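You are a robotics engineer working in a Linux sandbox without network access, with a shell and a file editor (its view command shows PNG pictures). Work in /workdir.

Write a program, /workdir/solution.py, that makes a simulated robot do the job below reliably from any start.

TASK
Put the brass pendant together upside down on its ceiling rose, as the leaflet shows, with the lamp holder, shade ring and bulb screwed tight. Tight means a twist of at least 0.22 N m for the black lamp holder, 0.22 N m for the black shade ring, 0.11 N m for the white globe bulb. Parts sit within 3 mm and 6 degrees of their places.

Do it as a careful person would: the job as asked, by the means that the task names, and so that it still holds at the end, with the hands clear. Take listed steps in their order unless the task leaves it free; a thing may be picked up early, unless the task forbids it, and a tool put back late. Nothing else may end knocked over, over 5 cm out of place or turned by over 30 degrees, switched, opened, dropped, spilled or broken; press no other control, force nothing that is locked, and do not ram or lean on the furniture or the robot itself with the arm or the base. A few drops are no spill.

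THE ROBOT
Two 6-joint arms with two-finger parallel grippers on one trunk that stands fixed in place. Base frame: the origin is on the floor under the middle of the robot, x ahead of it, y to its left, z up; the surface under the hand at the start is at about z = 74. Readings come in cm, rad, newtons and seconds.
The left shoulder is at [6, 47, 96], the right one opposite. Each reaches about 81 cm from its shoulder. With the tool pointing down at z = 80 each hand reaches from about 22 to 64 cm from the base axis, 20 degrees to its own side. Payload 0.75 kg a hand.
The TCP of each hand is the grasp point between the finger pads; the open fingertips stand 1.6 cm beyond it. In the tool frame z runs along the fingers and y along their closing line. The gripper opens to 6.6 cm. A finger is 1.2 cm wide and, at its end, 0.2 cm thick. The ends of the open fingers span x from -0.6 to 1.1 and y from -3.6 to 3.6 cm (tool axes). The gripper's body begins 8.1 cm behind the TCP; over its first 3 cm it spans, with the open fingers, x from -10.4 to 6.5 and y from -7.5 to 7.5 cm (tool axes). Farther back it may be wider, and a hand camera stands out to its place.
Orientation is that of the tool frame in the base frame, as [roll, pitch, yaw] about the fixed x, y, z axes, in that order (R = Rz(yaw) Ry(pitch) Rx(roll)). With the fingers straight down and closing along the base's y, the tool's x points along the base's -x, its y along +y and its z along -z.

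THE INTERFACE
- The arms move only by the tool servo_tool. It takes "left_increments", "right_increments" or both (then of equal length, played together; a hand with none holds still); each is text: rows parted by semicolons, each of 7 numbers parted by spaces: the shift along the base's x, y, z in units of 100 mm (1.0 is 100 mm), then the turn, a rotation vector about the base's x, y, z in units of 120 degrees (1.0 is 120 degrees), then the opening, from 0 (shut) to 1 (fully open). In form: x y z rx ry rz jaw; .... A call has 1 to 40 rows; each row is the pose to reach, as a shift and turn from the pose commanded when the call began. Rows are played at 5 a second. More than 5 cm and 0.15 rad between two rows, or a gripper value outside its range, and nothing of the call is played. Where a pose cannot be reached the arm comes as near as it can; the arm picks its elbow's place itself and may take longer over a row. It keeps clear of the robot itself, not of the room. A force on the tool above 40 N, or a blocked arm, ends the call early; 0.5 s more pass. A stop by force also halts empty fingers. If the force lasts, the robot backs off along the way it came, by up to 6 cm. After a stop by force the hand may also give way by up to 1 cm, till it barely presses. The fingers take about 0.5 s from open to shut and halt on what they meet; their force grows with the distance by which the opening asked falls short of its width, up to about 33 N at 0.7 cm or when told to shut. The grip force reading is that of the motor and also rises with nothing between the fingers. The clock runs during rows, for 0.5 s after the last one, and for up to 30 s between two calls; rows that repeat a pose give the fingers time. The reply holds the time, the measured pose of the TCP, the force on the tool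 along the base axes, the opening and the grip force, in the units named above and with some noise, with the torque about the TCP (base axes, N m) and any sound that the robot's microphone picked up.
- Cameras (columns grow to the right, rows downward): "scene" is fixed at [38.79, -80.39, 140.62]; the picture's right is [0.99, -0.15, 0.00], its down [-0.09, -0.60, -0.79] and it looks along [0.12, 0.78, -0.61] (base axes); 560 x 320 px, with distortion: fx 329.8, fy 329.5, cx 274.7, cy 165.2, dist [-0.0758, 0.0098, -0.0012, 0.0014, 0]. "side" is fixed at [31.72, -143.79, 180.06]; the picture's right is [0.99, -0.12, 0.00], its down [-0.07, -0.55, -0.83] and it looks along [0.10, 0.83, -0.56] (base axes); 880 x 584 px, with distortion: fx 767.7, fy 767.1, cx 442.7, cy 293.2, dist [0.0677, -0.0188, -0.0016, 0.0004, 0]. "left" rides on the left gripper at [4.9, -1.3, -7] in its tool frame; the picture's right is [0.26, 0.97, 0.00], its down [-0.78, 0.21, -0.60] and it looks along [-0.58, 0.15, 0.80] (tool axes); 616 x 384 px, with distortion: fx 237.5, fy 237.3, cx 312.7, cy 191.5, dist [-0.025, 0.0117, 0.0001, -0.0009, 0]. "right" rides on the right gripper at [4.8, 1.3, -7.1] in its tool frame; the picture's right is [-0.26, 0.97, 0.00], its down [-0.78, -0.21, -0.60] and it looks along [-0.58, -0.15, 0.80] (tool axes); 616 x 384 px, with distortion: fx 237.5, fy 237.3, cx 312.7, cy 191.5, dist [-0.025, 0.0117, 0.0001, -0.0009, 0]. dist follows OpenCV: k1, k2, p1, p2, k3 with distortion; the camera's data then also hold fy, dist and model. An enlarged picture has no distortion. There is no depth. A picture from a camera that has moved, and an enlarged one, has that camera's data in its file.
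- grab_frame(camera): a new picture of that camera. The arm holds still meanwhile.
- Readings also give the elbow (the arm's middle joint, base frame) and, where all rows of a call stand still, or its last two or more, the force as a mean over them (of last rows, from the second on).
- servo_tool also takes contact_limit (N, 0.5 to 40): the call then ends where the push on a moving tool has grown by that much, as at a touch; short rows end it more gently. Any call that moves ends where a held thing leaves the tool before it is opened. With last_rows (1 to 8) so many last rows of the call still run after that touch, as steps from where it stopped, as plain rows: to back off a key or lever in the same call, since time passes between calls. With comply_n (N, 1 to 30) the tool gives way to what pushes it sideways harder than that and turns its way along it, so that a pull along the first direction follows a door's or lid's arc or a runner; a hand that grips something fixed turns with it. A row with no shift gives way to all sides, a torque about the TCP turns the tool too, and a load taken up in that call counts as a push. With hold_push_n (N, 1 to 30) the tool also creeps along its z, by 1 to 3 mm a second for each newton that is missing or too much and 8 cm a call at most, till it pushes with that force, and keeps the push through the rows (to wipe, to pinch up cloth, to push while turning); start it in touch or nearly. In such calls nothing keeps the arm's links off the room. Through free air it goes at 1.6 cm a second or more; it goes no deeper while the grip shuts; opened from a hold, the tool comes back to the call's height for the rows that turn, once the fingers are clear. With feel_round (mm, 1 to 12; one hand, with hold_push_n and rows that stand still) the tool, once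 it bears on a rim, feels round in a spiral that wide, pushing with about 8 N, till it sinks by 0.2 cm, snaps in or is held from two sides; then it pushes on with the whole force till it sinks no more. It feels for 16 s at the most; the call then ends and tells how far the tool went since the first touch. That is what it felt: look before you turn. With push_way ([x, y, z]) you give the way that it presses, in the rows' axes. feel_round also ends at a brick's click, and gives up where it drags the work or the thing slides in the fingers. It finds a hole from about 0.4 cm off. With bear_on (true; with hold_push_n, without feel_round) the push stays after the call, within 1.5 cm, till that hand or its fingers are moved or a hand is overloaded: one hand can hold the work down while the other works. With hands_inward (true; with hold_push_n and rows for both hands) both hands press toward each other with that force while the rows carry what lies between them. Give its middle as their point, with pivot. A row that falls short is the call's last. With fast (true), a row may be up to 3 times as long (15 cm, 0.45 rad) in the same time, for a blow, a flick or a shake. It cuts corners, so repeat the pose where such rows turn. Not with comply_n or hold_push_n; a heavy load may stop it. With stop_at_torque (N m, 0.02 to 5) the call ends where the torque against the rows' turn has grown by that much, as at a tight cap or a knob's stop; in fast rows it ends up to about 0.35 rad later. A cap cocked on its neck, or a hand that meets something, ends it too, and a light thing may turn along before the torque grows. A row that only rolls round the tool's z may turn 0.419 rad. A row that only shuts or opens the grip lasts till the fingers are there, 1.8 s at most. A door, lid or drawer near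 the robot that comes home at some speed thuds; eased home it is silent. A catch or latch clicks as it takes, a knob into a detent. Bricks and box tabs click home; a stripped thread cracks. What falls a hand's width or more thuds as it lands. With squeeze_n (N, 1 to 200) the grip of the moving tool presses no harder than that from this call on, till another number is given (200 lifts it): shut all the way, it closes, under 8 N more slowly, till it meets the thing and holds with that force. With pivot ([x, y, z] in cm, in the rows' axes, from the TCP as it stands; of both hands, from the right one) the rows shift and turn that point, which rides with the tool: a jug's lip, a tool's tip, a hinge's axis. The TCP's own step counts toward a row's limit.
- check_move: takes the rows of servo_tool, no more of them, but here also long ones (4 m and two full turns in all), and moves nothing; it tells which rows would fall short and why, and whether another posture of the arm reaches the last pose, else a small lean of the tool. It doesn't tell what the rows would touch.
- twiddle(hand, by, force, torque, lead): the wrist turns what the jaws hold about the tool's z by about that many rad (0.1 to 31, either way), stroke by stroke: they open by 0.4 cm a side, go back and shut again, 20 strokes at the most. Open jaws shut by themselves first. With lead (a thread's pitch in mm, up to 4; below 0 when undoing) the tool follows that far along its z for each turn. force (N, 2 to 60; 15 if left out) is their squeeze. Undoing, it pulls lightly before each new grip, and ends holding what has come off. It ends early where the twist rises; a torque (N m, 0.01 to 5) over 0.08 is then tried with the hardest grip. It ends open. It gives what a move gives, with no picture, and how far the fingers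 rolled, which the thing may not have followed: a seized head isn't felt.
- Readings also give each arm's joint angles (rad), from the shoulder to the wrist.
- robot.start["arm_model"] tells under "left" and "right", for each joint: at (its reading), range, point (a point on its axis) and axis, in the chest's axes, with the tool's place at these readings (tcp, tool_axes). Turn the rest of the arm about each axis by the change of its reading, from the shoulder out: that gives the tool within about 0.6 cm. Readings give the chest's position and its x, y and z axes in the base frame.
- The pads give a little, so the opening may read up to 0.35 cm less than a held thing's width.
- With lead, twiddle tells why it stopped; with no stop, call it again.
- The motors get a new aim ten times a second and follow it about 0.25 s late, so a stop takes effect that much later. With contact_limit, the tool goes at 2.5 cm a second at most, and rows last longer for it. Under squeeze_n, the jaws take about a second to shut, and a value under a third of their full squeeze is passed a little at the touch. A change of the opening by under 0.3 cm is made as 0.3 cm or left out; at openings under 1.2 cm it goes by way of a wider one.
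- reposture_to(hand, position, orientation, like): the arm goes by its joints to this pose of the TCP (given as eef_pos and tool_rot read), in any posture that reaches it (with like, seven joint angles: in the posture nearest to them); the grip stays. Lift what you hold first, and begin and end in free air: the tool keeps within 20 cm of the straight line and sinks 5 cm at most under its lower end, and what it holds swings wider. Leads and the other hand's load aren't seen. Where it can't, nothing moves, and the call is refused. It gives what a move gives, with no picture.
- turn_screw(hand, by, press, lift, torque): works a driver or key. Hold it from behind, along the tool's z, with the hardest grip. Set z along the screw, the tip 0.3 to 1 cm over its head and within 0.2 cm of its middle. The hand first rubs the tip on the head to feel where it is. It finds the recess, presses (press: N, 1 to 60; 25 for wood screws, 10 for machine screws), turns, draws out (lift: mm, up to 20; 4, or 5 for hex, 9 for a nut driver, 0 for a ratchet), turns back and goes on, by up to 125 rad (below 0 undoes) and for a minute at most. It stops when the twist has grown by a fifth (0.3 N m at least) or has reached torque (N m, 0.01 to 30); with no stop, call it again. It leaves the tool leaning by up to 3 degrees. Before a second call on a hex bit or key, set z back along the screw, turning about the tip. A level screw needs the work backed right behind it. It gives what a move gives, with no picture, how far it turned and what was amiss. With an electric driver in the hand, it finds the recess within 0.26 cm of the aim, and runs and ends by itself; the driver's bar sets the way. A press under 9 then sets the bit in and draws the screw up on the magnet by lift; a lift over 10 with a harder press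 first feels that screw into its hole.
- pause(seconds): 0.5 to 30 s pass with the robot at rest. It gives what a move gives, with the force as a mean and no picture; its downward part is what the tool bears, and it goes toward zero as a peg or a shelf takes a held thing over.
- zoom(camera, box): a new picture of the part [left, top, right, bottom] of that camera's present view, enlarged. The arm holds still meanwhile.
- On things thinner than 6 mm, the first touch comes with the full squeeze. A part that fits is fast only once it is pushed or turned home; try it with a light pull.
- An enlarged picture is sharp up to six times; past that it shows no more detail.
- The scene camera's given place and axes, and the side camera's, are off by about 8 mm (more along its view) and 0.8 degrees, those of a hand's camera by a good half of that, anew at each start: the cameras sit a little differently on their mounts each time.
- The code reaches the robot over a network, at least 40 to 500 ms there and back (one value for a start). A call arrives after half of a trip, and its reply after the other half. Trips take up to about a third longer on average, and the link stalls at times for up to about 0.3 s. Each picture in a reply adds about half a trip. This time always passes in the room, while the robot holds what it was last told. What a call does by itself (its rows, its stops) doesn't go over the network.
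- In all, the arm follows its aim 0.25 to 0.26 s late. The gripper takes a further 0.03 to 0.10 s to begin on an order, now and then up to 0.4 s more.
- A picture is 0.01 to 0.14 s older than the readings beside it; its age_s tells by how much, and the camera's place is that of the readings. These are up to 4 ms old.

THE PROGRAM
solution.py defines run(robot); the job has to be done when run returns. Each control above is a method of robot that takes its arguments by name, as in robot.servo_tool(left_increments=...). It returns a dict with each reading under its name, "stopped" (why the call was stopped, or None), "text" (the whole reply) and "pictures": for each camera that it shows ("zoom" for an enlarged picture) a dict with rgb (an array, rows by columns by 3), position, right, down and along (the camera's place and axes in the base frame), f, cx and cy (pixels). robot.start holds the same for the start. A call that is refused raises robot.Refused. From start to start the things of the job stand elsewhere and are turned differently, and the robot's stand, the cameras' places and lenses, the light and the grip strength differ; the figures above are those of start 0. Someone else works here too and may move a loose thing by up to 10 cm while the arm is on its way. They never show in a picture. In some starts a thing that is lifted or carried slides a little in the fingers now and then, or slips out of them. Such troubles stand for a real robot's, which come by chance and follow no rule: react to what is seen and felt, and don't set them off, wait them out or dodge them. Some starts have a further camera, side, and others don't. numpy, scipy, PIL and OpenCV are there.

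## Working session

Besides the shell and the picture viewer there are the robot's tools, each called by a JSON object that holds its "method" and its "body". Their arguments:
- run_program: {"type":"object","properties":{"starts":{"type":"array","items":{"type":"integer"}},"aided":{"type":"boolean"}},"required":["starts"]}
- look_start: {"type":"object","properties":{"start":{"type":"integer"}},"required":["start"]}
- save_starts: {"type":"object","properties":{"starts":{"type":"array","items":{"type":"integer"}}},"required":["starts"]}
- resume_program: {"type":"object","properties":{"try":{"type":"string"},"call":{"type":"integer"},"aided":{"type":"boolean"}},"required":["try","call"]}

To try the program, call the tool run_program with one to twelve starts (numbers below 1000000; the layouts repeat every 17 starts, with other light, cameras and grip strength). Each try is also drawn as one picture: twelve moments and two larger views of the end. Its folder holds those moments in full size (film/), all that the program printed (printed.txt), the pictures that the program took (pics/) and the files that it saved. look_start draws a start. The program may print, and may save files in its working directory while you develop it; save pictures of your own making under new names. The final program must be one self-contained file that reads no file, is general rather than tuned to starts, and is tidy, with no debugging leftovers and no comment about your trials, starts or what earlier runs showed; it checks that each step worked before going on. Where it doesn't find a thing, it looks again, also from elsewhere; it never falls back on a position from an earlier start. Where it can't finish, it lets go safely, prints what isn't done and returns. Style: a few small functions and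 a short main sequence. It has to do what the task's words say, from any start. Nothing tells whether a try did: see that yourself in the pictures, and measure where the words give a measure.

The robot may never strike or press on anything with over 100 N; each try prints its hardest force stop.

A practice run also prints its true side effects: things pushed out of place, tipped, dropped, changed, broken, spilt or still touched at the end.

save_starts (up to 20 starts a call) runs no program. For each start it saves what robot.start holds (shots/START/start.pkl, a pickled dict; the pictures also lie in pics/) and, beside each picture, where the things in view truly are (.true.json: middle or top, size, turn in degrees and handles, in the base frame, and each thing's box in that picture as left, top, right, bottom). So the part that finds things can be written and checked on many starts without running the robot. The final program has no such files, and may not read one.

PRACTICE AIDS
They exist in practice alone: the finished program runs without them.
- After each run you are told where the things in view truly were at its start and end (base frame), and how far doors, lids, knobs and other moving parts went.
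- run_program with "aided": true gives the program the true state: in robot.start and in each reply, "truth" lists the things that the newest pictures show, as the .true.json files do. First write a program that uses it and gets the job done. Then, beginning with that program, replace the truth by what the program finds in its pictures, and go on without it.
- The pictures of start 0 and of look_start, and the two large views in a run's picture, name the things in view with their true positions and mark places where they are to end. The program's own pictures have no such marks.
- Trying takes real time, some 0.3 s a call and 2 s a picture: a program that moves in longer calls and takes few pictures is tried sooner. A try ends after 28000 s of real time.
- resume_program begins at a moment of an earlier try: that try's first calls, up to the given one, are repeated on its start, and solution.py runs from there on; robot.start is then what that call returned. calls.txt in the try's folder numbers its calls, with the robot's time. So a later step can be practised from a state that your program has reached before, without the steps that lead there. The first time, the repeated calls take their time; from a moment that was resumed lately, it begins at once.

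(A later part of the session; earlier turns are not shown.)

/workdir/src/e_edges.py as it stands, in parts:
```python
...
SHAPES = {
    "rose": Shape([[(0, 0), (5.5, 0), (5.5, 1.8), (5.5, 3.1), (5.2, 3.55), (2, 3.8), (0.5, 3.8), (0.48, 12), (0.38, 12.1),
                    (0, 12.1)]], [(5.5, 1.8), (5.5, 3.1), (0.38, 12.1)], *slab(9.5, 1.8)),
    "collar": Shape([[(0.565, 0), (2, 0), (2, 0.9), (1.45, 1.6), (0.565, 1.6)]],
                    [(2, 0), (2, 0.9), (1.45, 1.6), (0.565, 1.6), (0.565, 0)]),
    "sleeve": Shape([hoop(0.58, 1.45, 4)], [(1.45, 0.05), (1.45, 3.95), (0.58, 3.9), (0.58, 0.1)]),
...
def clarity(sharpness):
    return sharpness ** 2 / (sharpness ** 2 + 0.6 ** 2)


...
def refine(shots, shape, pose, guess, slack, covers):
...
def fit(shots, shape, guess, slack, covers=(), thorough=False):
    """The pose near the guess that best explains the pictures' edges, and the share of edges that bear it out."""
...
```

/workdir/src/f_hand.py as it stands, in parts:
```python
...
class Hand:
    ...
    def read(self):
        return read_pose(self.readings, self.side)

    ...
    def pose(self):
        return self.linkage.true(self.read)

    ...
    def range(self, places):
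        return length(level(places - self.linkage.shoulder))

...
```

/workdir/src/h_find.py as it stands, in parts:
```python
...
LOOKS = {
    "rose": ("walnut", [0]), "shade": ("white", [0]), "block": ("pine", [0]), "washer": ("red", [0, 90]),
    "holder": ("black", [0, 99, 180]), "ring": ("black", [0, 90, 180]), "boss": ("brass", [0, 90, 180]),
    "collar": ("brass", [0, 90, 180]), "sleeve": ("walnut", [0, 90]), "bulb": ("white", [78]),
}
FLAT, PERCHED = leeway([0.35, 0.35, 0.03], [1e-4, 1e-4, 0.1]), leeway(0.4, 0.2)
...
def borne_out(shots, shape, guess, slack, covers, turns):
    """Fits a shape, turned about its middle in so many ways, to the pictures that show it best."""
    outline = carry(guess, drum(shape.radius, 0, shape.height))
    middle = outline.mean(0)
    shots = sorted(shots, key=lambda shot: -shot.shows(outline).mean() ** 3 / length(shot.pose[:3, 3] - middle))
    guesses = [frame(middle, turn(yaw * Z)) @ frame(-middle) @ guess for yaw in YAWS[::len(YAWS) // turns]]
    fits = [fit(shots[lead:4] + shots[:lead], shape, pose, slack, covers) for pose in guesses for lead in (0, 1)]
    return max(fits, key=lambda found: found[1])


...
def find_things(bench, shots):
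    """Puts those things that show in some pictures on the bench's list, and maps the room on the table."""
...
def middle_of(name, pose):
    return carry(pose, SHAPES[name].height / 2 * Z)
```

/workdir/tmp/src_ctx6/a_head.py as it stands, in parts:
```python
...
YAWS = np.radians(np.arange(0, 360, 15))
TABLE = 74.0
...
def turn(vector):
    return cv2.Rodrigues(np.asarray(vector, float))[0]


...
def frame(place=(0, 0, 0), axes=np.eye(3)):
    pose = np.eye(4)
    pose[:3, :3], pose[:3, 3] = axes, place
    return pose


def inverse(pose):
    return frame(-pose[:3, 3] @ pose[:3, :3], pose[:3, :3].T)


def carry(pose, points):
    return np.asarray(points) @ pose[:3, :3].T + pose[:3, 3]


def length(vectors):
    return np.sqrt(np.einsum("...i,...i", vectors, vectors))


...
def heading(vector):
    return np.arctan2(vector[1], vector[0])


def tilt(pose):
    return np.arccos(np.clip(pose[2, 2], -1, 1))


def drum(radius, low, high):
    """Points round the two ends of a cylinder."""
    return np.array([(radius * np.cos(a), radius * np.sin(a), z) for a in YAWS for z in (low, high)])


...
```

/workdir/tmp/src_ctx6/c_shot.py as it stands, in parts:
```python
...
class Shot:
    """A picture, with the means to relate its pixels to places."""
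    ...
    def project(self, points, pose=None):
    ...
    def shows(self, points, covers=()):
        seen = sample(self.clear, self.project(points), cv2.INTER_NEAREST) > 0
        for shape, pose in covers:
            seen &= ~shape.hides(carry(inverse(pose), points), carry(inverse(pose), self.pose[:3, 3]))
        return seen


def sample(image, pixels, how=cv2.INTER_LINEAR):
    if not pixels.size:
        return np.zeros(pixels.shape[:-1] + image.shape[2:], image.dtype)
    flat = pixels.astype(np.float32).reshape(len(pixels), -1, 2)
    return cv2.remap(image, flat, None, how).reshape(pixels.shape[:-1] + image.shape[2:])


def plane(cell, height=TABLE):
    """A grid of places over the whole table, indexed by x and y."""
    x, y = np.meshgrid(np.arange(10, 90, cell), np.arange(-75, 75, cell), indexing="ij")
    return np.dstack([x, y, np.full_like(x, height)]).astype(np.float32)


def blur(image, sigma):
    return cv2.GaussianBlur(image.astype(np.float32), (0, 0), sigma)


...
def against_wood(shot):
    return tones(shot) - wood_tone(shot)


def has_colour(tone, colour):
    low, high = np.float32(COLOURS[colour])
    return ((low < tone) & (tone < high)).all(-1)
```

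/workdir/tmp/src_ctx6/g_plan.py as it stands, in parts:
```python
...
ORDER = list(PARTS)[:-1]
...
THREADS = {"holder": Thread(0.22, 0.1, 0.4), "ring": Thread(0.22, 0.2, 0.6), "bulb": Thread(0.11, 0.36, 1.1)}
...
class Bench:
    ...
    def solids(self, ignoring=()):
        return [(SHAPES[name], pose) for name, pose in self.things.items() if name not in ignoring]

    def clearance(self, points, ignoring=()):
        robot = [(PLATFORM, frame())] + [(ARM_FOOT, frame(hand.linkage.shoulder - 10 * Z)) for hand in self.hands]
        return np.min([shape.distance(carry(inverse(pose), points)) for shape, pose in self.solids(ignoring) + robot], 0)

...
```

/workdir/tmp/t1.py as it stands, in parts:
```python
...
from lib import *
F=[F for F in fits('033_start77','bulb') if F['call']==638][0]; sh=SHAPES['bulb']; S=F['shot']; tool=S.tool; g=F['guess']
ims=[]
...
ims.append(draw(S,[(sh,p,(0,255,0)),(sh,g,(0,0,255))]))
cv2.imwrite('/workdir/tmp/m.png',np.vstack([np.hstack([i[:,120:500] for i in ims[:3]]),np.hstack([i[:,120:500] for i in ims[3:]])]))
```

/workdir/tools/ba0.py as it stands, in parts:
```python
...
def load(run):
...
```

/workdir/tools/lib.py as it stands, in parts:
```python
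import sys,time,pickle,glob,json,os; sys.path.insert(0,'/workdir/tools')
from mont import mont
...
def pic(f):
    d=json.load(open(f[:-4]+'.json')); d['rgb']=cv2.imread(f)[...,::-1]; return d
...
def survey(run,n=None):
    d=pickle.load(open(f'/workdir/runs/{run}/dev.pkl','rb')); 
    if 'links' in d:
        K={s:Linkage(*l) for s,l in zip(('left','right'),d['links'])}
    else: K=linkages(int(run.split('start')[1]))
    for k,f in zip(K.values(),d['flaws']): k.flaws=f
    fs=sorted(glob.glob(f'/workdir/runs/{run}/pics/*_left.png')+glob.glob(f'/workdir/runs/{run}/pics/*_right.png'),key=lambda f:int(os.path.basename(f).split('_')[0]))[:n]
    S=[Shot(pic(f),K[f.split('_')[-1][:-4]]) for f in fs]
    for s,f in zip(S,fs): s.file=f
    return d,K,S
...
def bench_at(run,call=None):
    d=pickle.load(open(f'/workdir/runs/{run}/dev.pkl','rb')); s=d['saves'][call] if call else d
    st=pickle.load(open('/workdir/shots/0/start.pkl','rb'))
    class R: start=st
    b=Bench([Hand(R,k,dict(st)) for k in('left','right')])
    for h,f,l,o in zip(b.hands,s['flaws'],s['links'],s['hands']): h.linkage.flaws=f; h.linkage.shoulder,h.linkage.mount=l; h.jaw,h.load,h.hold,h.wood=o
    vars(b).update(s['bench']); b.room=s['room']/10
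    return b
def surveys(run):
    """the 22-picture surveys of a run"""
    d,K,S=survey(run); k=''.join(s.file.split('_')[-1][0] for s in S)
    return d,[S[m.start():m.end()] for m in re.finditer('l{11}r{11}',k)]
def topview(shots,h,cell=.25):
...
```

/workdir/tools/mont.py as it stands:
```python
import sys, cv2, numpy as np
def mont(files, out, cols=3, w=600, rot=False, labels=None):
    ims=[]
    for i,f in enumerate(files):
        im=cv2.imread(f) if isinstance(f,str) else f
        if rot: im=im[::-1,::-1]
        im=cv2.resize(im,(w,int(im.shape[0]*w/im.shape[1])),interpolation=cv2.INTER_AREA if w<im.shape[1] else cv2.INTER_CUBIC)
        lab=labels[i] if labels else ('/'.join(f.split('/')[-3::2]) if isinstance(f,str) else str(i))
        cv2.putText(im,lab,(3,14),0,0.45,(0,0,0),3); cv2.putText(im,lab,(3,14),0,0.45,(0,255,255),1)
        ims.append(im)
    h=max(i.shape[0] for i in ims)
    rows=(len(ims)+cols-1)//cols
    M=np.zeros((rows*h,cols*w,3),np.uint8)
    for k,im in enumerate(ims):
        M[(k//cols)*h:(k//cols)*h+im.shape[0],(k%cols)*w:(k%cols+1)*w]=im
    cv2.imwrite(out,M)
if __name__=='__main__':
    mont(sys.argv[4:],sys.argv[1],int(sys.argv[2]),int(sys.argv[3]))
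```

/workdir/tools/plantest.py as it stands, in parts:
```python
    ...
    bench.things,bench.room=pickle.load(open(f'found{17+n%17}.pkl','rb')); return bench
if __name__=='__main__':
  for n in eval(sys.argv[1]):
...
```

```bash
cd /workdir; cp runs/027_start64/dev.pkl runs/031_start64/; cp runs/027_start70/dev.pkl runs/031_start70/; grep -h "DROPPED\|vs truth.*\(collar\|sleeve\|shade\|washer\)" runs/031_start70/log.txt | grep -A0 "^\[\(71\|126\|223\|331\|793\|850\|910\|965\|1016\) " | cut -c1-140; cat > tools/perchcases.py <<'EOF'
import sys; sys.path.insert(0,'/workdir/tools')
from lib import *
CASES=[('031_start64',1,'collar',(45.4,-12.6,76.6),0)]+[('031_start64',k,'sleeve',(31.5,-10.2,77.8),180) for k in(2,3,4)]+[
 ('031_start70',1,'collar',(49.2,-13.3,76.6),0),('031_start70',2,'sleeve',(49.8,-17,79.8),0),('031_start70',3,'sleeve',(49.8,-17,79.8),0),
 ('031_start70',6,'shade',(62.8,-19.8,77.2),14),('031_start70',7,'washer',(46.4,-24,87.6),17),('031_start70',8,'washer',(46.4,-24,87.6),17),('031_start70',10,'ring',(50.2,-21.5,87.9),180)]+[
 ('033_start77',k,'bulb',(34.8,-13,89.6),128) for k in(2,3,4)]+[('033_start85',k,'washer',(45.3,-17.9,77.5),32) for k in(2,3,4)]
def case(i):
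    run,k,name,c,t=CASES[i]; b=bench_at(run); D=f'/workdir/runs/{run}/pics/'
    fs=sorted(glob.glob(D+'*_left.png')+glob.glob(D+'*_right.png'),key=lambda f:int(os.path.basename(f).split('_')[0]))
    m=list(re.finditer('l{11}r{11}',''.join(f.split('_')[-1][0] for f in fs)))[k]
    S=[Shot(pic(f),b.hands['right' in f].linkage) for f in fs[m.start():m.end()+1]]
    b.built=ORDER[:ORDER.index(name)]; b.proud={n:0 if n in b.built else THREADS[n].run for n in THREADS}
    cache=f'/workdir/tmp/case{i}.pkl'
    if os.path.exists(cache): b.things=pickle.load(open(cache,'rb'))
    else: b.things={}; find_things(b,S[:-1]); pickle.dump(b.things,open(cache,'wb'))
    return b,S,name,np.array(c),t
if __name__=='__main__':
    ims=[]
    for i in range(len(CASES)):
        b,S,name,c,t=case(i); print(i,CASES[i][:3],set(SHAPES)-set(b.things),b.things['rose'][:3,3])
        if i in(1,5,7,11,14):
            P=c+drum(2,-1,1); S.sort(key=lambda s:-s.shows(P,b.solids([name])).mean()**3/length(s.pose[:3,3]-c))
            row=[]
            for s in S[:6]:
                u=s.project(c); r=6*237/length(s.pose[:3,3]-c); row.append(cv2.resize(cv2.getRectSubPix((255*(s.rgb[...,::-1]/255)**.7).astype(np.uint8),(int(2*r),int(2*r)),tuple(map(float,u))),(200,200),interpolation=cv2.INTER_CUBIC))
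            ims.append(np.hstack(row))
    cv2.imwrite('/workdir/tmp/m.png',np.vstack(ims))
EOF
time python3 tools/perchcases.py
```

```text
[71 141s] DROPPED [ 50.84 -16.83  91.71] collar [49.2, -13.3, 76.6] yaw -162.0 tilt 0
--
[126 250s]     vs truth collar [-0.05 -0.03  0.03] tilt 1.2/0
--
[223 400s] DROPPED [ 50.57 -20.88  93.1 ] sleeve [49.8, -17.0, 79.8] yaw 68.0 tilt 0
--
[331 638s]     vs truth sleeve [-0.04  0.07  0.03] tilt 1.0/0
--
[793 1346s] DROPPED [ 48.48 -16.47  98.42] shade [62.8, -19.8, 77.2] yaw 108.0 tilt 14
--
[850 1453s]     vs truth shade [ 0.07 -0.04 -0.1 ] tilt 13.1/14
--
[910 1535s] DROPPED [ 48.53 -22.02  96.55] washer [46.4, -24.0, 87.6] yaw -72.0 tilt 17
--
[965 1651s]     vs truth washer [-0.14 -0.1  -0.03] tilt 11.8/17
--
[1016 1761s]     vs truth washer [-0.02 -0.01  0.02] tilt 18.4/17
0 ('031_start64', 1, 'collar') {'collar'} [ 39.28 -18.34  74.02]
1 ('031_start64', 2, 'sleeve') {'sleeve'} [ 39.29 -18.35  74.02]
2 ('031_start64', 3, 'sleeve') {'sleeve'} [ 39.31 -18.34  74.02]
3 ('031_start64', 4, 'sleeve') {'sleeve'} [ 39.29 -18.33  74.01]
4 ('031_start70', 1, 'collar') {'collar'} [ 50.2  -21.41  74.01]
5 ('031_start70', 2, 'sleeve') {'sleeve'} [ 50.18 -21.38  74.  ]
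6 ('031_start70', 3, 'sleeve') {'sleeve'} [ 50.19 -21.39  74.01]
7 ('031_start70', 6, 'shade') {'shade'} [ 50.15 -21.4   74.  ]
8 ('031_start70', 7, 'washer') {'washer'} [ 50.17 -21.51  74.  ]
9 ('031_start70', 8, 'washer') {'washer'} [ 50.14 -21.51  74.  ]
10 ('031_start70', 10, 'ring') {'ring'} [ 50.08 -21.57  74.  ]
11 ('033_start77', 2, 'bulb') {'bulb'} [ 30.99 -11.75  74.  ]
12 ('033_start77', 3, 'bulb') {'bulb'} [ 31.02 -11.78  74.  ]
13 ('033_start77', 4, 'bulb') {'bulb'} [ 31.   -11.76  74.  ]
14 ('033_start85', 2, 'washer') {'washer'} [ 43.41 -12.34  74.  ]
15 ('033_start85', 3, 'washer') {'washer'} [ 43.39 -12.28  74.  ]
16 ('033_start85', 4, 'washer') {'washer'} [ 43.43 -12.33  74.  ]
real	8m29.194s
user	9m8.831s
sys	0m1.639s
```

View /workdir/tmp/m.png

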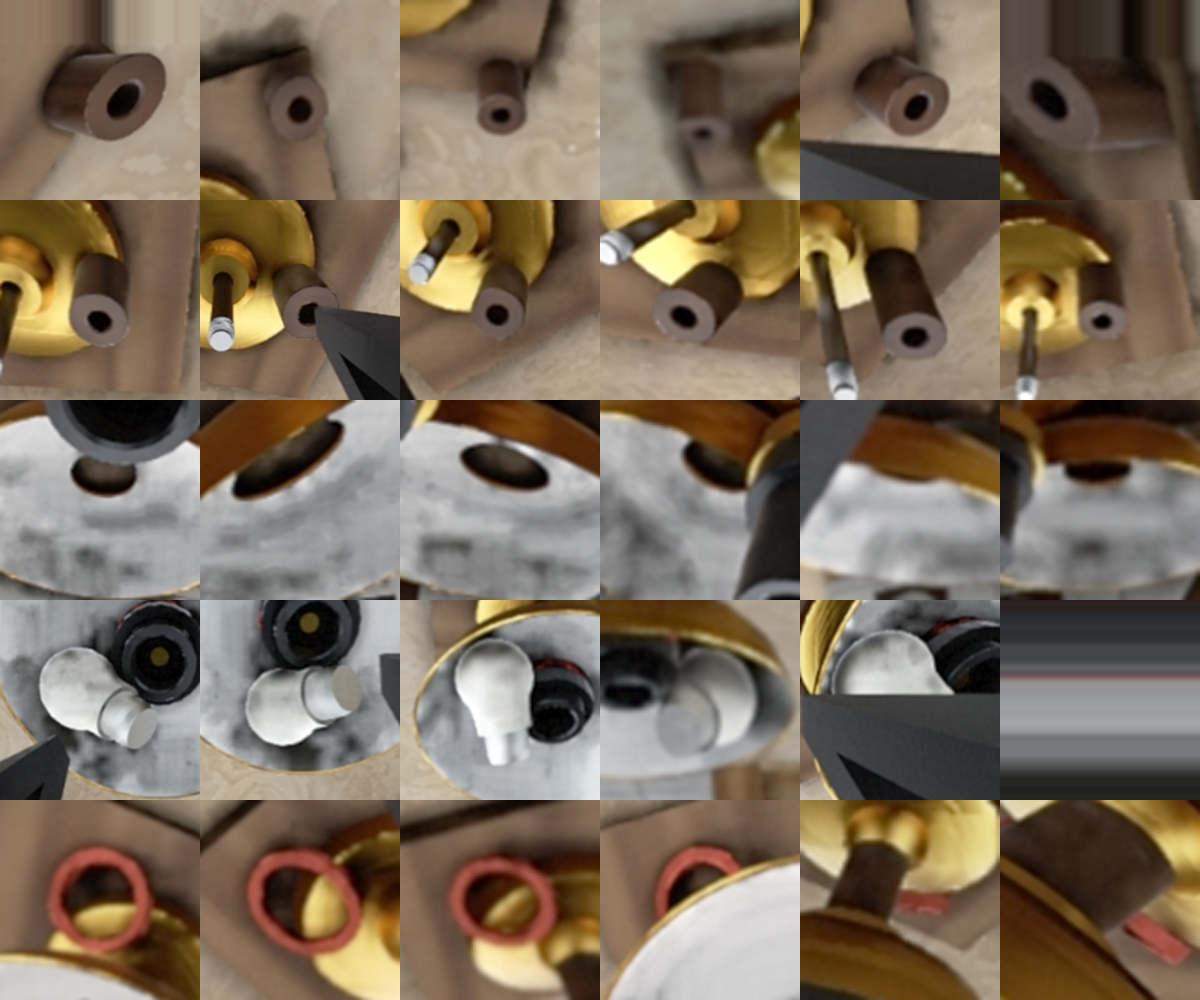

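```bash
cd /workdir && cat > tmp/perch.py <<'EOF'
def clearest(shots, points, covers):
    """The four pictures that show some points best."""
    return sorted(shots, key=lambda shot: -shot.shows(points, covers).mean() ** 3 / length(shot.pose[:3, 3] - points.mean(0)))[:4]


def borne_out(shots, shape, guess, slack, covers, turns):
    """Fits a shape, turned about its middle in so many ways, to the pictures that show it best."""
    outline = carry(guess, drum(shape.radius, 0, shape.height))
    middle = outline.mean(0)
    shots = clearest(shots, outline[::3], covers)
    guesses = [frame(middle, turn(yaw * Z)) @ frame(-middle) @ guess for yaw in YAWS[::len(YAWS) // turns]]
    fits = [fit(shots[lead:] + shots[:lead], shape, pose, slack, covers) for pose in guesses for lead in (0, 1)]
    return max(fits, key=lambda found: found[1])


def edge_map(shot, colour):
    """Per pixel, how clear an edge of something of a colour runs near it in each of six directions."""
    down, right = np.gradient(2 * shot.soft, axis=(0, 1))
    slopes = np.dstack([length(down * np.cos(angle) - right * np.sin(angle)) for angle in YAWS[:12:2]])
    steepest = slopes.max(-1, keepdims=True) + 1e-6
    coloured = blur(has_colour(against_wood(shot), colour), 2) > 0.1
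    edges = clarity(steepest) * (slopes / steepest) ** 6 * (coloured * shot.clear)[..., None]
    return blur(cv2.dilate(edges, np.ones((3, 3))), 2)


def edge_score(shot, edges, shape, pose, shifts):
    """How well an edge map bears out a shape at each of some shifts from a pose."""
    local, ways = shape.edges(carry(inverse(pose), shot.pose[:3, 3]))
    along = shot.project(carry(pose, local + 0.01 * ways)) - shot.project(carry(pose, local))
    bins = (heading(along.T) / YAWS[2]).round().astype(int) % 6
    return sample(edges, shot.project(carry(pose, local) + shifts[:, None]))[:, np.arange(len(bins)), bins].mean(1)


def perches(bench, shape, centre, shifts):
    """Yields the poses of a shape turned every way about a centre, each with the shifts at which other things bear it."""
    for lean in YAWS[:13:2]:
        for yaw in np.linspace(0, 2 * np.pi, 1 + int(14 * np.sin(lean)), endpoint=False):
            pose = frame(centre, turn(yaw * Z) @ turn(lean * Y)) @ frame(-shape.height / 2 * Z)
            core = carry(pose, shape.core()) + shifts[:, None]
            borne = (bench.clearance(core).min(1) > 0.05) & (bench.clearance(core - Z).min(1) < 0.4) & (core[..., 2].min(1) > TABLE)
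            if borne.any():
                yield pose, shifts[borne]


def find_perched(bench, shots, name):
    shape, covers, options = SHAPES[name], bench.solids(), []
    maps = {shot: edge_map(shot, LOOKS[name][0]) for shot in shots}
    cube = np.array(list(itertools.product(np.linspace(-1.6, 1.6, 5), repeat=3)))
    centres = np.vstack([plane(4, TABLE + height).reshape(-1, 3) for height in (2.6, 6.6, 14.6)])
    near = sum(sample(cv2.dilate(edges.max(-1), np.ones((31, 31))), shot.project(centres)) > 0.3 for shot, edges in maps.items())
    centres = centres[(near > 2) & (bench.clearance(centres) < shape.radius + 3)]; T=time.time()
    for centre in centres:
        views = clearest(shots, centre + cube[::15], covers)[:3]
        scores = [(np.mean([edge_score(shot, maps[shot], shape, pose, shifts) for shot in views], 0), pose, shifts)
                  for pose, shifts in perches(bench, shape, centre, cube)]
        options += sorted([(-score.max(), frame(shifts[score.argmax()]) @ pose) for score, pose, shifts in scores], key=lambda o: o[0])[:4]
    options = sorted(options, key=lambda o: o[0])[:16]; T1=time.time()
    fits = [borne_out(shots, shape, guess, PERCHED, covers, 1) for _, guess in options]
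    return options, fits, (len(centres), T1-T, time.time()-T1)
EOF
cat > tools/perchtest.py <<'EOF'
import sys; sys.path.insert(0,'/workdir/tools')
from perchcases import *
exec(open('/workdir/tmp/perch.py').read())
for i in eval(sys.argv[1]):
    b,S,name,c,t=case(i); o,f,info=find_perched(b,S,name)
    print(i,name,t,np.round(info),' '.join('%s%.2f>%.2f(%d)'%('*' if length(middle_of(name,p)-c)<.8 else '',-s,q,np.degrees(tilt(p))) for (s,g),(p,q) in zip(o,f)),flush=True)
EOF
(OMP_NUM_THREADS=1 timeout 560 python3 tools/perchtest.py "[14,11]" & OMP_NUM_THREADS=1 timeout 560 python3 tools/perchtest.py "[1,0]"; wait)
```

```text
14 washer 32 [61. 46. 23.] *0.81>0.78(148) *0.80>0.78(30) *0.80>0.79(29) *0.79>0.73(162) *0.69>0.78(152) *0.67>0.78(29) *0.50>0.79(29) 0.49>0.51(117) 0.49>0.56(122) 0.49>0.60(18) 0.49>0.55(103) *0.41>0.78(32) 0.41>0.57(148) 0.36>0.59(38) 0.36>0.58(142) *0.36>0.57(38)
1 sleeve 180 [340. 266.  17.] *0.64>0.77(3) *0.63>0.80(176) *0.57>0.77(6) *0.56>0.56(21) *0.55>0.50(97) 0.55>0.55(122) 0.55>0.54(71) 0.54>0.45(120) 0.54>0.59(162) *0.54>0.77(6) 0.53>0.55(69) 0.53>0.55(97) *0.50>0.64(12) 0.50>0.40(126) 0.50>0.40(122) *0.49>0.62(13)
0 collar 0 [148. 146.  21.] *0.60>0.71(0) 0.60>0.54(149) *0.60>0.63(13) 0.60>0.56(138) 0.60>0.59(38) 0.57>0.57(146) 0.56>0.52(62) 0.55>0.59(104) 0.54>0.54(117) *0.53>0.55(157) 0.52>0.47(90) 0.51>0.47(93) 0.50>0.44(69) 0.50>0.43(78) 0.50>0.46(81) *0.50>0.61(19)
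```

```bash
cd /workdir && cat > tmp/t3.py <<'EOF'
import sys; sys.path.insert(0,'/workdir/tools')
from perchcases import *
exec(open('/workdir/tmp/perch.py').read())
import cProfile,pstats
b,S,name,c,t=case(14)
cProfile.run('find_perched(b,S,name)','/workdir/tmp/prof'); pstats.Stats('/workdir/tmp/prof').sort_stats('cumtime').print_stats(22)
EOF
OMP_NUM_THREADS=1 python3 tmp/t3.py | cut -c1-130 | tail -28
```

```text
   Ordered by: cumulative time
   List reduced from 253 to 22 due to restriction <22>

   ncalls  tottime  percall  cumtime  percall filename:lineno(function)
        1    0.000    0.000   85.933   85.933 {built-in method builtins.exec}
        1    0.001    0.001   85.933   85.933 <string>:1(<module>)
        1    0.047    0.047   85.931   85.931 <string>:45(find_perched)
     2134    0.562    0.000   38.355    0.018 <string>:34(perches)
     6955    0.268    0.000   35.866    0.005 /workdir/src/g_plan.py:60(clearance)
    45401   18.605    0.000   31.745    0.001 /workdir/src/e_edges.py:41(hides)
    90415   10.593    0.000   28.685    0.000 /workdir/src/e_edges.py:35(distance)
       16    0.001    0.000   27.238    1.702 <string>:6(borne_out)
       32    0.003    0.000   26.588    0.831 /workdir/src/e_edges.py:183(fit)
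       96    0.107    0.001   26.047    0.271 /workdir/src/e_edges.py:169(refine)
     1952    0.599    0.000   25.909    0.013 /workdir/src/e_edges.py:115(__init__)
     3746    0.189    0.000   21.734    0.006 /workdir/src/c_shot.py:56(shows)
     8171    1.516    0.000   17.281    0.002 /workdir/src/e_edges.py:46(edges)
     6219    0.501    0.000   16.613    0.003 <string>:26(edge_score)
   276229    3.028    0.000   13.853    0.000 /workdir/src/a_head.py:47(length)
   276229   10.521    0.000   10.521    0.000 {built-in method numpy._core._multiarray_umath.c_einsum}
   186642    9.278    0.000    9.278    0.000 {method 'reduce' of 'numpy.ufunc' objects}
    92630    0.061    0.000    8.141    0.000 {method 'max' of 'numpy.ndarray' objects}
   229389    6.279    0.000    6.315    0.000 /workdir/src/a_head.py:43(carry)
```

```bash
cd /workdir && python3 - <<'EOF'
s=open('tmp/perch.py').read()
s=s[:s.index('def perches(')]+'''def attitudes(shape, middle):
    """Yields the poses of a shape turned every way about its middle."""
    for lean in YAWS[:13:2]:
        for yaw in np.linspace(0, 2 * np.pi, 1 + int(14 * np.sin(lean)), endpoint=False):
            yield frame(middle, turn(yaw * Z) @ turn(lean * Y)) @ frame(-shape.height / 2 * Z)


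def find_perched(bench, shots, name):
    shape, covers, options = SHAPES[name], bench.solids(), []
    maps = {shot: edge_map(shot, LOOKS[name][0]) for shot in shots}
    cube = np.array(list(itertools.product(np.linspace(-1.6, 1.6, 5), repeat=3)))
    centres = np.vstack([plane(4, TABLE + height)[bench.room[::10, ::10] > 2] for height in np.arange(2.6, 17, 4)]); T=time.time(); n=0
    for centre in centres[bench.clearance(centres - Z, ["leaflet"]) < shape.radius + 1.5]:
        views = clearest(shots, centre + cube[::15], covers)[:3]
        if all(sample(maps[shot], shot.project(centre + 2 * cube)).max() > 0.4 for shot in views):
            n+=1
            for pose in attitudes(shape, centre):
                scores = sum(edge_score(shot, maps[shot], shape, pose, cube) for shot in views)/3
                options.append((scores.max(), frame(cube[scores.argmax()]) @ pose))
    options = sorted(options, key=lambda o: -o[0]); T1=time.time()
    options = [(-s, pose) for s, pose in options[:200] if bench.clearance(carry(pose, shape.core())).min() > 0][:12]
    fits = [borne_out(shots, shape, guess, PERCHED, covers, 1) for _, guess in options]
    return options, fits, (n, T1-T, time.time()-T1)
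'''
open('tmp/perch.py','w').write(s)
EOF
(OMP_NUM_THREADS=1 python3 tools/perchtest.py "[11,14,7,8,10,12,13,15,16]" > tmp/p1.txt 2>&1 & OMP_NUM_THREADS=1 python3 tools/perchtest.py "[1,0,4,5,2,3,6,9]" > tmp/p2.txt 2>&1; wait); cat tmp/p1.txt tmp/p2.txt
```

```text
11 bulb 128 [32. 28. 17.] 0.53>0.59(6) 0.51>0.66(58) 0.50>0.64(35) *0.47>0.59(144) *0.46>0.84(127) 0.46>0.61(34) 0.45>0.65(57) *0.45>0.65(96) *0.44>0.65(102) 0.44>0.49(113) 0.44>0.54(125) *0.44>0.84(127)
14 washer 32 [55. 32. 16.] *0.81>0.78(148) *0.80>0.78(30) *0.80>0.79(29) *0.79>0.73(162) *0.78>0.72(165) *0.76>0.74(20) *0.76>0.77(151) *0.75>0.69(130) *0.74>0.76(35) *0.74>0.71(133) *0.73>0.68(46) *0.69>0.78(152)
7 shade 14 [177. 119.  13.] 0.70>0.47(117) 0.62>0.44(117) 0.56>0.46(116) 0.54>0.54(151) 0.49>0.47(53) 0.49>0.51(125) 0.46>0.45(128) 0.46>0.41(119) 0.44>0.33(109) 0.44>0.40(125) 0.44>0.44(127) 0.43>0.39(83)
8 washer 17 [35. 30. 17.] 0.29>0.38(58) 0.28>0.40(83) 0.28>0.44(94) 0.27>0.46(87) 0.26>0.31(76) 0.26>0.30(98) 0.26>0.31(102) 0.26>0.48(102) 0.26>0.40(113) 0.26>0.47(96) 0.25>0.32(35) 0.25>0.36(62)
10 ring 180 [62. 40. 20.] 0.45>0.49(80) 0.40>0.53(42) 0.40>0.52(140) 0.40>0.51(91) 0.38>0.51(139) 0.37>0.50(129) 0.37>0.43(67) 0.36>0.50(44) 0.35>0.44(73) 0.35>0.54(91) 0.35>0.43(84) 0.34>0.39(108)
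12 bulb 128 [39. 41. 22.] 0.62>0.59(27) 0.58>0.61(32) 0.58>0.70(57) 0.54>0.66(81) 0.51>0.48(124) 0.50>0.51(118) 0.49>0.62(73) *0.49>0.59(142) 0.49>0.53(147) *0.49>0.84(127) 0.49>0.49(122) 0.49>0.55(163)
13 bulb 128 [26. 25.  1.] 
15 washer 32 [47. 30. 20.] *0.79>0.76(28) *0.79>0.78(149) *0.79>0.76(154) *0.78>0.73(25) *0.76>0.76(151) *0.76>0.78(155) *0.75>0.78(24) *0.72>0.70(50) *0.72>0.73(135) *0.71>0.74(143) *0.70>0.73(38) *0.70>0.72(45)
16 washer 32 [50. 33. 21.] *0.77>0.76(147) *0.75>0.76(30) *0.74>0.76(148) *0.73>0.76(31) 0.72>0.66(38) *0.71>0.71(168) *0.71>0.70(11) *0.71>0.68(165) 0.70>0.66(127) *0.69>0.70(139) *0.69>0.69(46) *0.68>0.76(150)
1 sleeve 180 [99. 40. 12.] *0.64>0.77(3) *0.63>0.80(176) 0.61>0.61(71) 0.61>0.61(95) 0.60>0.54(151) 0.59>0.59(77) 0.59>0.61(103) 0.58>0.58(74) 0.57>0.59(95) *0.57>0.77(6) 0.56>0.60(127) 0.56>0.52(147)
0 collar 0 [81. 42. 17.] *0.61>0.66(3) *0.60>0.63(13) 0.60>0.57(35) 0.60>0.59(38) 0.60>0.60(8) 0.59>0.57(36) 0.58>0.55(26) 0.58>0.54(40) 0.58>0.54(114) 0.57>0.51(165) 0.57>0.58(39) 0.57>0.51(124)
4 collar 0 [76. 48. 20.] *0.71>0.74(1) 0.54>0.59(8) 0.53>0.56(13) 0.52>0.54(155) 0.52>0.53(147) 0.52>0.55(16) 0.51>0.52(26) 0.51>0.56(16) 0.50>0.56(18) 0.49>0.52(38) 0.49>0.53(157) 0.49>0.51(30)
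5 sleeve 0 [102.  58.  16.] *0.60>0.82(0) *0.59>0.81(179) 0.57>0.56(117) 0.56>0.67(110) 0.56>0.58(115) 0.56>0.62(73) 0.56>0.52(137) 0.56>0.65(74) 0.55>0.60(78) 0.55>0.54(135) 0.55>0.56(120) 0.55>0.65(86)
2 sleeve 180 [107.  48.  17.] *0.67>0.74(1) *0.66>0.74(176) 0.61>0.54(143) *0.61>0.47(19) 0.61>0.60(71) 0.60>0.58(140) 0.60>0.46(173) 0.59>0.64(73) 0.59>0.58(115) 0.58>0.60(102) *0.58>0.49(166) 0.58>0.65(105)
3 sleeve 180 [99. 51. 15.] 0.62>0.57(131) 0.60>0.57(122) 0.60>0.58(77) 0.59>0.53(136) 0.59>0.60(71) 0.59>0.52(152) 0.59>0.60(76) 0.58>0.57(60) 0.58>0.50(139) 0.58>0.63(116) 0.57>0.49(30) 0.57>0.61(99)
6 sleeve 0 [99. 45. 13.] 0.56>0.63(93) 0.55>0.61(139) 0.55>0.64(101) 0.55>0.58(145) *0.55>0.79(178) *0.55>0.81(0) 0.55>0.57(148) 0.55>0.56(71) 0.54>0.56(110) 0.54>0.61(77) 0.54>0.53(150) 0.54>0.61(88)
9 washer 17 [40. 27. 18.] 0.37>0.44(85) 0.33>0.41(151) 0.31>0.48(123) 0.31>0.42(32) 0.30>0.37(62) 0.27>0.36(86) 0.27>0.37(115) 0.27>0.36(92) 0.26>0.40(151) 0.26>0.34(93) 0.26>0.46(100) 0.25>0.47(82)
```

```bash
cd /workdir && python3 - <<'EOF'
s=open('tmp/perch.py').read()
s=s[:s.index('def find_perched(')]+'''def find_perched(bench, shots, name):
    shape, covers, options = SHAPES[name], bench.solids(), []
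    maps = {shot: edge_map(shot, LOOKS[name][0], covers) for shot in shots}
    cube = np.array(list(itertools.product(np.linspace(-1.6, 1.6, 5), repeat=3)))
    centres = np.vstack([plane(4, TABLE + height)[bench.room[::10, ::10] > 2] for height in np.arange(2.6, 17, 4)]); T=time.time(); n=0
    for centre in centres[bench.clearance(centres - Z, ["leaflet"]) < shape.radius + 1.5]:
        views = clearest(shots, centre + cube[::15], covers)[:3]
        if all(sample(maps[shot], shot.project(centre + shape.radius * cube)).max() > 0.4 for shot in views):
            n+=1
            for pose in attitudes(shape, centre):
                scores = sum(edge_score(shot, maps[shot], shape, pose, cube) for shot in views)/3
                options.append((scores.max(), frame(cube[scores.argmax()]) @ pose, views))
    options = sorted(options, key=lambda o: -o[0])[:150]; T1=time.time()
    fits = [refine(views, shape, guess, guess, PERCHED, covers) for _, guess, views in options]
    return options, fits, (n, T1-T, time.time()-T1)
'''
s=s.replace('def edge_map(shot, colour):','def edge_map(shot, colour, known):').replace('''    coloured = blur(has_colour(against_wood(shot), colour), 2) > 0.1
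''','''    coloured = np.uint8(blur(has_colour(against_wood(shot), colour), 2) > 0.1)
    for shape, pose in known:
        points = carry(pose, shape.edges(carry(inverse(pose), shot.pose[:3, 3]))[0])
        for pixel in shot.project(points[shot.shows(points, known)]).round().astype(int).tolist():
            cv2.circle(coloured, pixel, 3, 0, -1)
''')
open('tmp/perch.py','w').write(s)
EOF
cat > tools/perchtest.py <<'EOF'
import sys; sys.path.insert(0,'/workdir/tools')
from perchcases import *
exec(open('/workdir/tmp/perch.py').read())
for i in eval(sys.argv[1]):
    b,S,name,c,t=case(i); o,f,info=find_perched(b,S,name); sh=SHAPES[name]
    skin=np.vstack([drum(r,z,z)[::2] for r,z in sh.bodies[0]])
    R=[(q,k,s,length(middle_of(name,p)-c)<.8 and min(abs(np.degrees(tilt(p))-t),abs(180-np.degrees(tilt(p))-t) if name in('ring','washer','sleeve') else 99)<8,(b.clearance(carry(p,sh.core()))<=0).mean(),b.clearance(carry(p,skin)).min()) for k,((s,g,v),(p,q)) in enumerate(zip(o,f))]
    fm=lambda L:' '.join('%.2f(#%d %.2f in%.2f gap%.1f)'%(*r[:3],*r[4:]) for r in L)
    print(i,name,t,np.round(info),'first',[r[1] for r in R if r[3]][:3],'TRUE',fm(sorted(r for r in R if r[3])[-1:]),'FALSE',fm(sorted(r for r in R if not r[3])[-2:]),flush=True)
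EOF
(OMP_NUM_THREADS=1 python3 tools/perchtest.py "[11,14,7,8,10,12,13]" > tmp/p1.txt 2>&1 & OMP_NUM_THREADS=1 python3 tools/perchtest.py "[1,0,4,5,2,3,6,9]" > tmp/p2.txt 2>&1; wait); cat tmp/p1.txt tmp/p2.txt
```

```text
Traceback (most recent call last):
  File "/workdir/tools/perchtest.py", line 5, in <module>
    b,S,name,c,t=case(i); o,f,info=find_perched(b,S,name); sh=SHAPES[name]
                                   ~~~~~~~~~~~~^^^^^^^^^^
  File "<string>", line 47, in find_perched
  File "<string>", line 23, in edge_map
  File "/workdir/src/e_edges.py", line 68, in edges
    points, ways = np.vstack(points), np.vstack(ways)
                   ~~~~~~~~~^^^^^^^^
ValueError: need at least one array to concatenate
Traceback (most recent call last):
  File "/workdir/tools/perchtest.py", line 5, in <module>
    b,S,name,c,t=case(i); o,f,info=find_perched(b,S,name); sh=SHAPES[name]
                                   ~~~~~~~~~~~~^^^^^^^^^^
  File "<string>", line 47, in find_perched
  File "<string>", line 23, in edge_map
  File "/workdir/src/e_edges.py", line 68, in edges
    points, ways = np.vstack(points), np.vstack(ways)
                   ~~~~~~~~~^^^^^^^^
ValueError: need at least one array to concatenate
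```

```bash
cd /workdir && sed -i 's/shape, covers, options = SHAPES\[name\], bench.solids(), \[\]/shape, covers, options = SHAPES[name], bench.solids(["leaflet"]), []/' tmp/perch.py && (OMP_NUM_THREADS=1 python3 tools/perchtest.py "[11,14,7,8,10,12,13]" > tmp/p1.txt 2>&1 & OMP_NUM_THREADS=1 python3 tools/perchtest.py "[1,0,4,5,2,3,6,9]" > tmp/p2.txt 2>&1; wait); cat tmp/p1.txt tmp/p2.txt
```

```text
Still running in the background as job /tmp/bash_jobs.1000/d6033432c9be (pid 9576).
```

```bash
cd /workdir && cat tmp/p1.txt tmp/p2.txt
```

```text
11 bulb 128 [30. 31. 27.] first [13, 29] TRUE 0.86(#13 0.38 in0.00 gap0.0) FALSE 0.70(#36 0.36 in0.00 gap0.0) 0.71(#4 0.44 in0.03 gap0.0)
14 washer 32 [48. 31. 24.] first [0, 1, 2] TRUE 0.78(#7 0.63 in0.00 gap0.0) FALSE 0.77(#29 0.59 in0.42 gap0.0) 0.77(#30 0.58 in0.42 gap0.0)
7 shade 14 [416. 211.  16.] first [] TRUE  FALSE 0.56(#1 0.61 in0.00 gap2.6) 0.66(#0 0.70 in0.00 gap2.4)
8 washer 17 [22. 15. 22.] first [1, 8, 11] TRUE 0.74(#1 0.41 in0.02 gap0.0) FALSE 0.67(#25 0.26 in0.27 gap0.0) 0.68(#35 0.25 in0.31 gap0.0)
10 ring 180 [82. 46. 24.] first [10, 24] TRUE 0.85(#10 0.34 in0.12 gap0.0) FALSE 0.72(#28 0.32 in0.50 gap0.0) 0.73(#40 0.30 in0.44 gap0.0)
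12 bulb 128 [37. 31. 26.] first [10, 26, 56] TRUE 0.88(#26 0.43 in0.00 gap0.0) FALSE 0.78(#4 0.54 in0.06 gap0.0) 0.81(#0 0.61 in0.06 gap0.0)
13 bulb 128 [30. 26. 24.] first [8, 16] TRUE 0.86(#8 0.46 in1.00 gap-6.0) FALSE 0.71(#25 0.40 in1.00 gap-6.3) 0.72(#0 0.55 in1.00 gap-6.3)
1 sleeve 180 [92. 45. 18.] first [0, 1, 12] TRUE 0.81(#1 0.57 in0.00 gap-0.3) FALSE 0.70(#2 0.52 in0.00 gap-0.2) 0.79(#31 0.43 in0.00 gap-0.4)
0 collar 0 [62. 37. 22.] first [0] TRUE 0.56(#0 0.63 in0.43 gap-0.9) FALSE 0.65(#58 0.53 in0.05 gap-0.5) 0.66(#21 0.58 in0.00 gap0.4)
4 collar 0 [65. 34. 21.] first [4, 7, 66] TRUE 0.70(#7 0.55 in0.18 gap-0.5) FALSE 0.63(#62 0.47 in0.37 gap-1.4) 0.66(#26 0.52 in0.00 gap-0.4)
5 sleeve 0 [93. 38. 17.] first [0, 1] TRUE 0.82(#0 0.50 in0.00 gap0.0) FALSE 0.60(#129 0.32 in0.40 gap-0.5) 0.61(#34 0.38 in0.00 gap0.0)
2 sleeve 180 [95. 41. 18.] first [0, 1, 9] TRUE 0.77(#0 0.60 in0.00 gap-0.1) FALSE 0.69(#5 0.49 in0.00 gap-0.2) 0.72(#16 0.45 in0.00 gap-0.3)
3 sleeve 180 [89. 37. 16.] first [0, 1] TRUE 0.81(#0 0.47 in0.00 gap-0.3) FALSE 0.65(#35 0.40 in0.00 gap-0.3) 0.65(#16 0.42 in0.00 gap-0.2)
6 sleeve 0 [86. 34. 16.] first [0, 1] TRUE 0.79(#1 0.49 in0.00 gap0.1) FALSE 0.64(#86 0.32 in0.00 gap0.0) 0.68(#117 0.31 in0.00 gap0.0)
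9 washer 17 [31. 24. 24.] first [3, 4, 7] TRUE 0.68(#3 0.45 in0.12 gap0.0) FALSE 0.70(#50 0.26 in0.35 gap0.0) 0.76(#47 0.26 in0.25 gap0.0)
```

```bash
cd /workdir; python3 - <<'EOF'
import pickle,numpy as np,glob,re
for i in range(17): t=pickle.load(open(f'/workdir/tmp/case{i}.pkl','rb')); print(i,t['leaflet'][:2,3].round(1),end=' | ')
print()
for f in sorted(glob.glob('/workdir/runs/03[13]*/log.txt')+glob.glob('/workdir/runs/02[67]*/log.txt')):
    v=[np.array(re.findall(r'\[([^\[\]]*)\]',l)[1].split(),float)[:2].round(0).tolist() for l in open(f) if 'vs truth leaflet' in l]
    if any(abs(x+9.5)>2 or abs(y)>3 for x,y in v): print(f.split('/')[3],v)
EOF
```

```text
0 [ 64.  -23.9] | 1 [ 64.  -23.5] | 2 [ 64.  -23.9] | 3 [ 64.  -23.9] | 4 [ 71.2 -16.2] | 5 [ 71.2 -16.2] | 6 [ 71.2 -16.2] | 7 [ 70.8 -15.8] | 8 [ 70.8 -16.2] | 9 [ 71.2 -15.8] | 10 [ 71.2 -16.2] | 11 [66.4  6.6] | 12 [66.4  6.6] | 13 [21.2 -1.4] | 14 [70.4 -6.4] | 15 [70.4 -6.8] | 16 [70.4 -6.4] | 
033_start77 [[-10.0, -0.0], [-10.0, 0.0], [-9.0, -0.0], [-9.0, -0.0], [-55.0, -8.0]]
```

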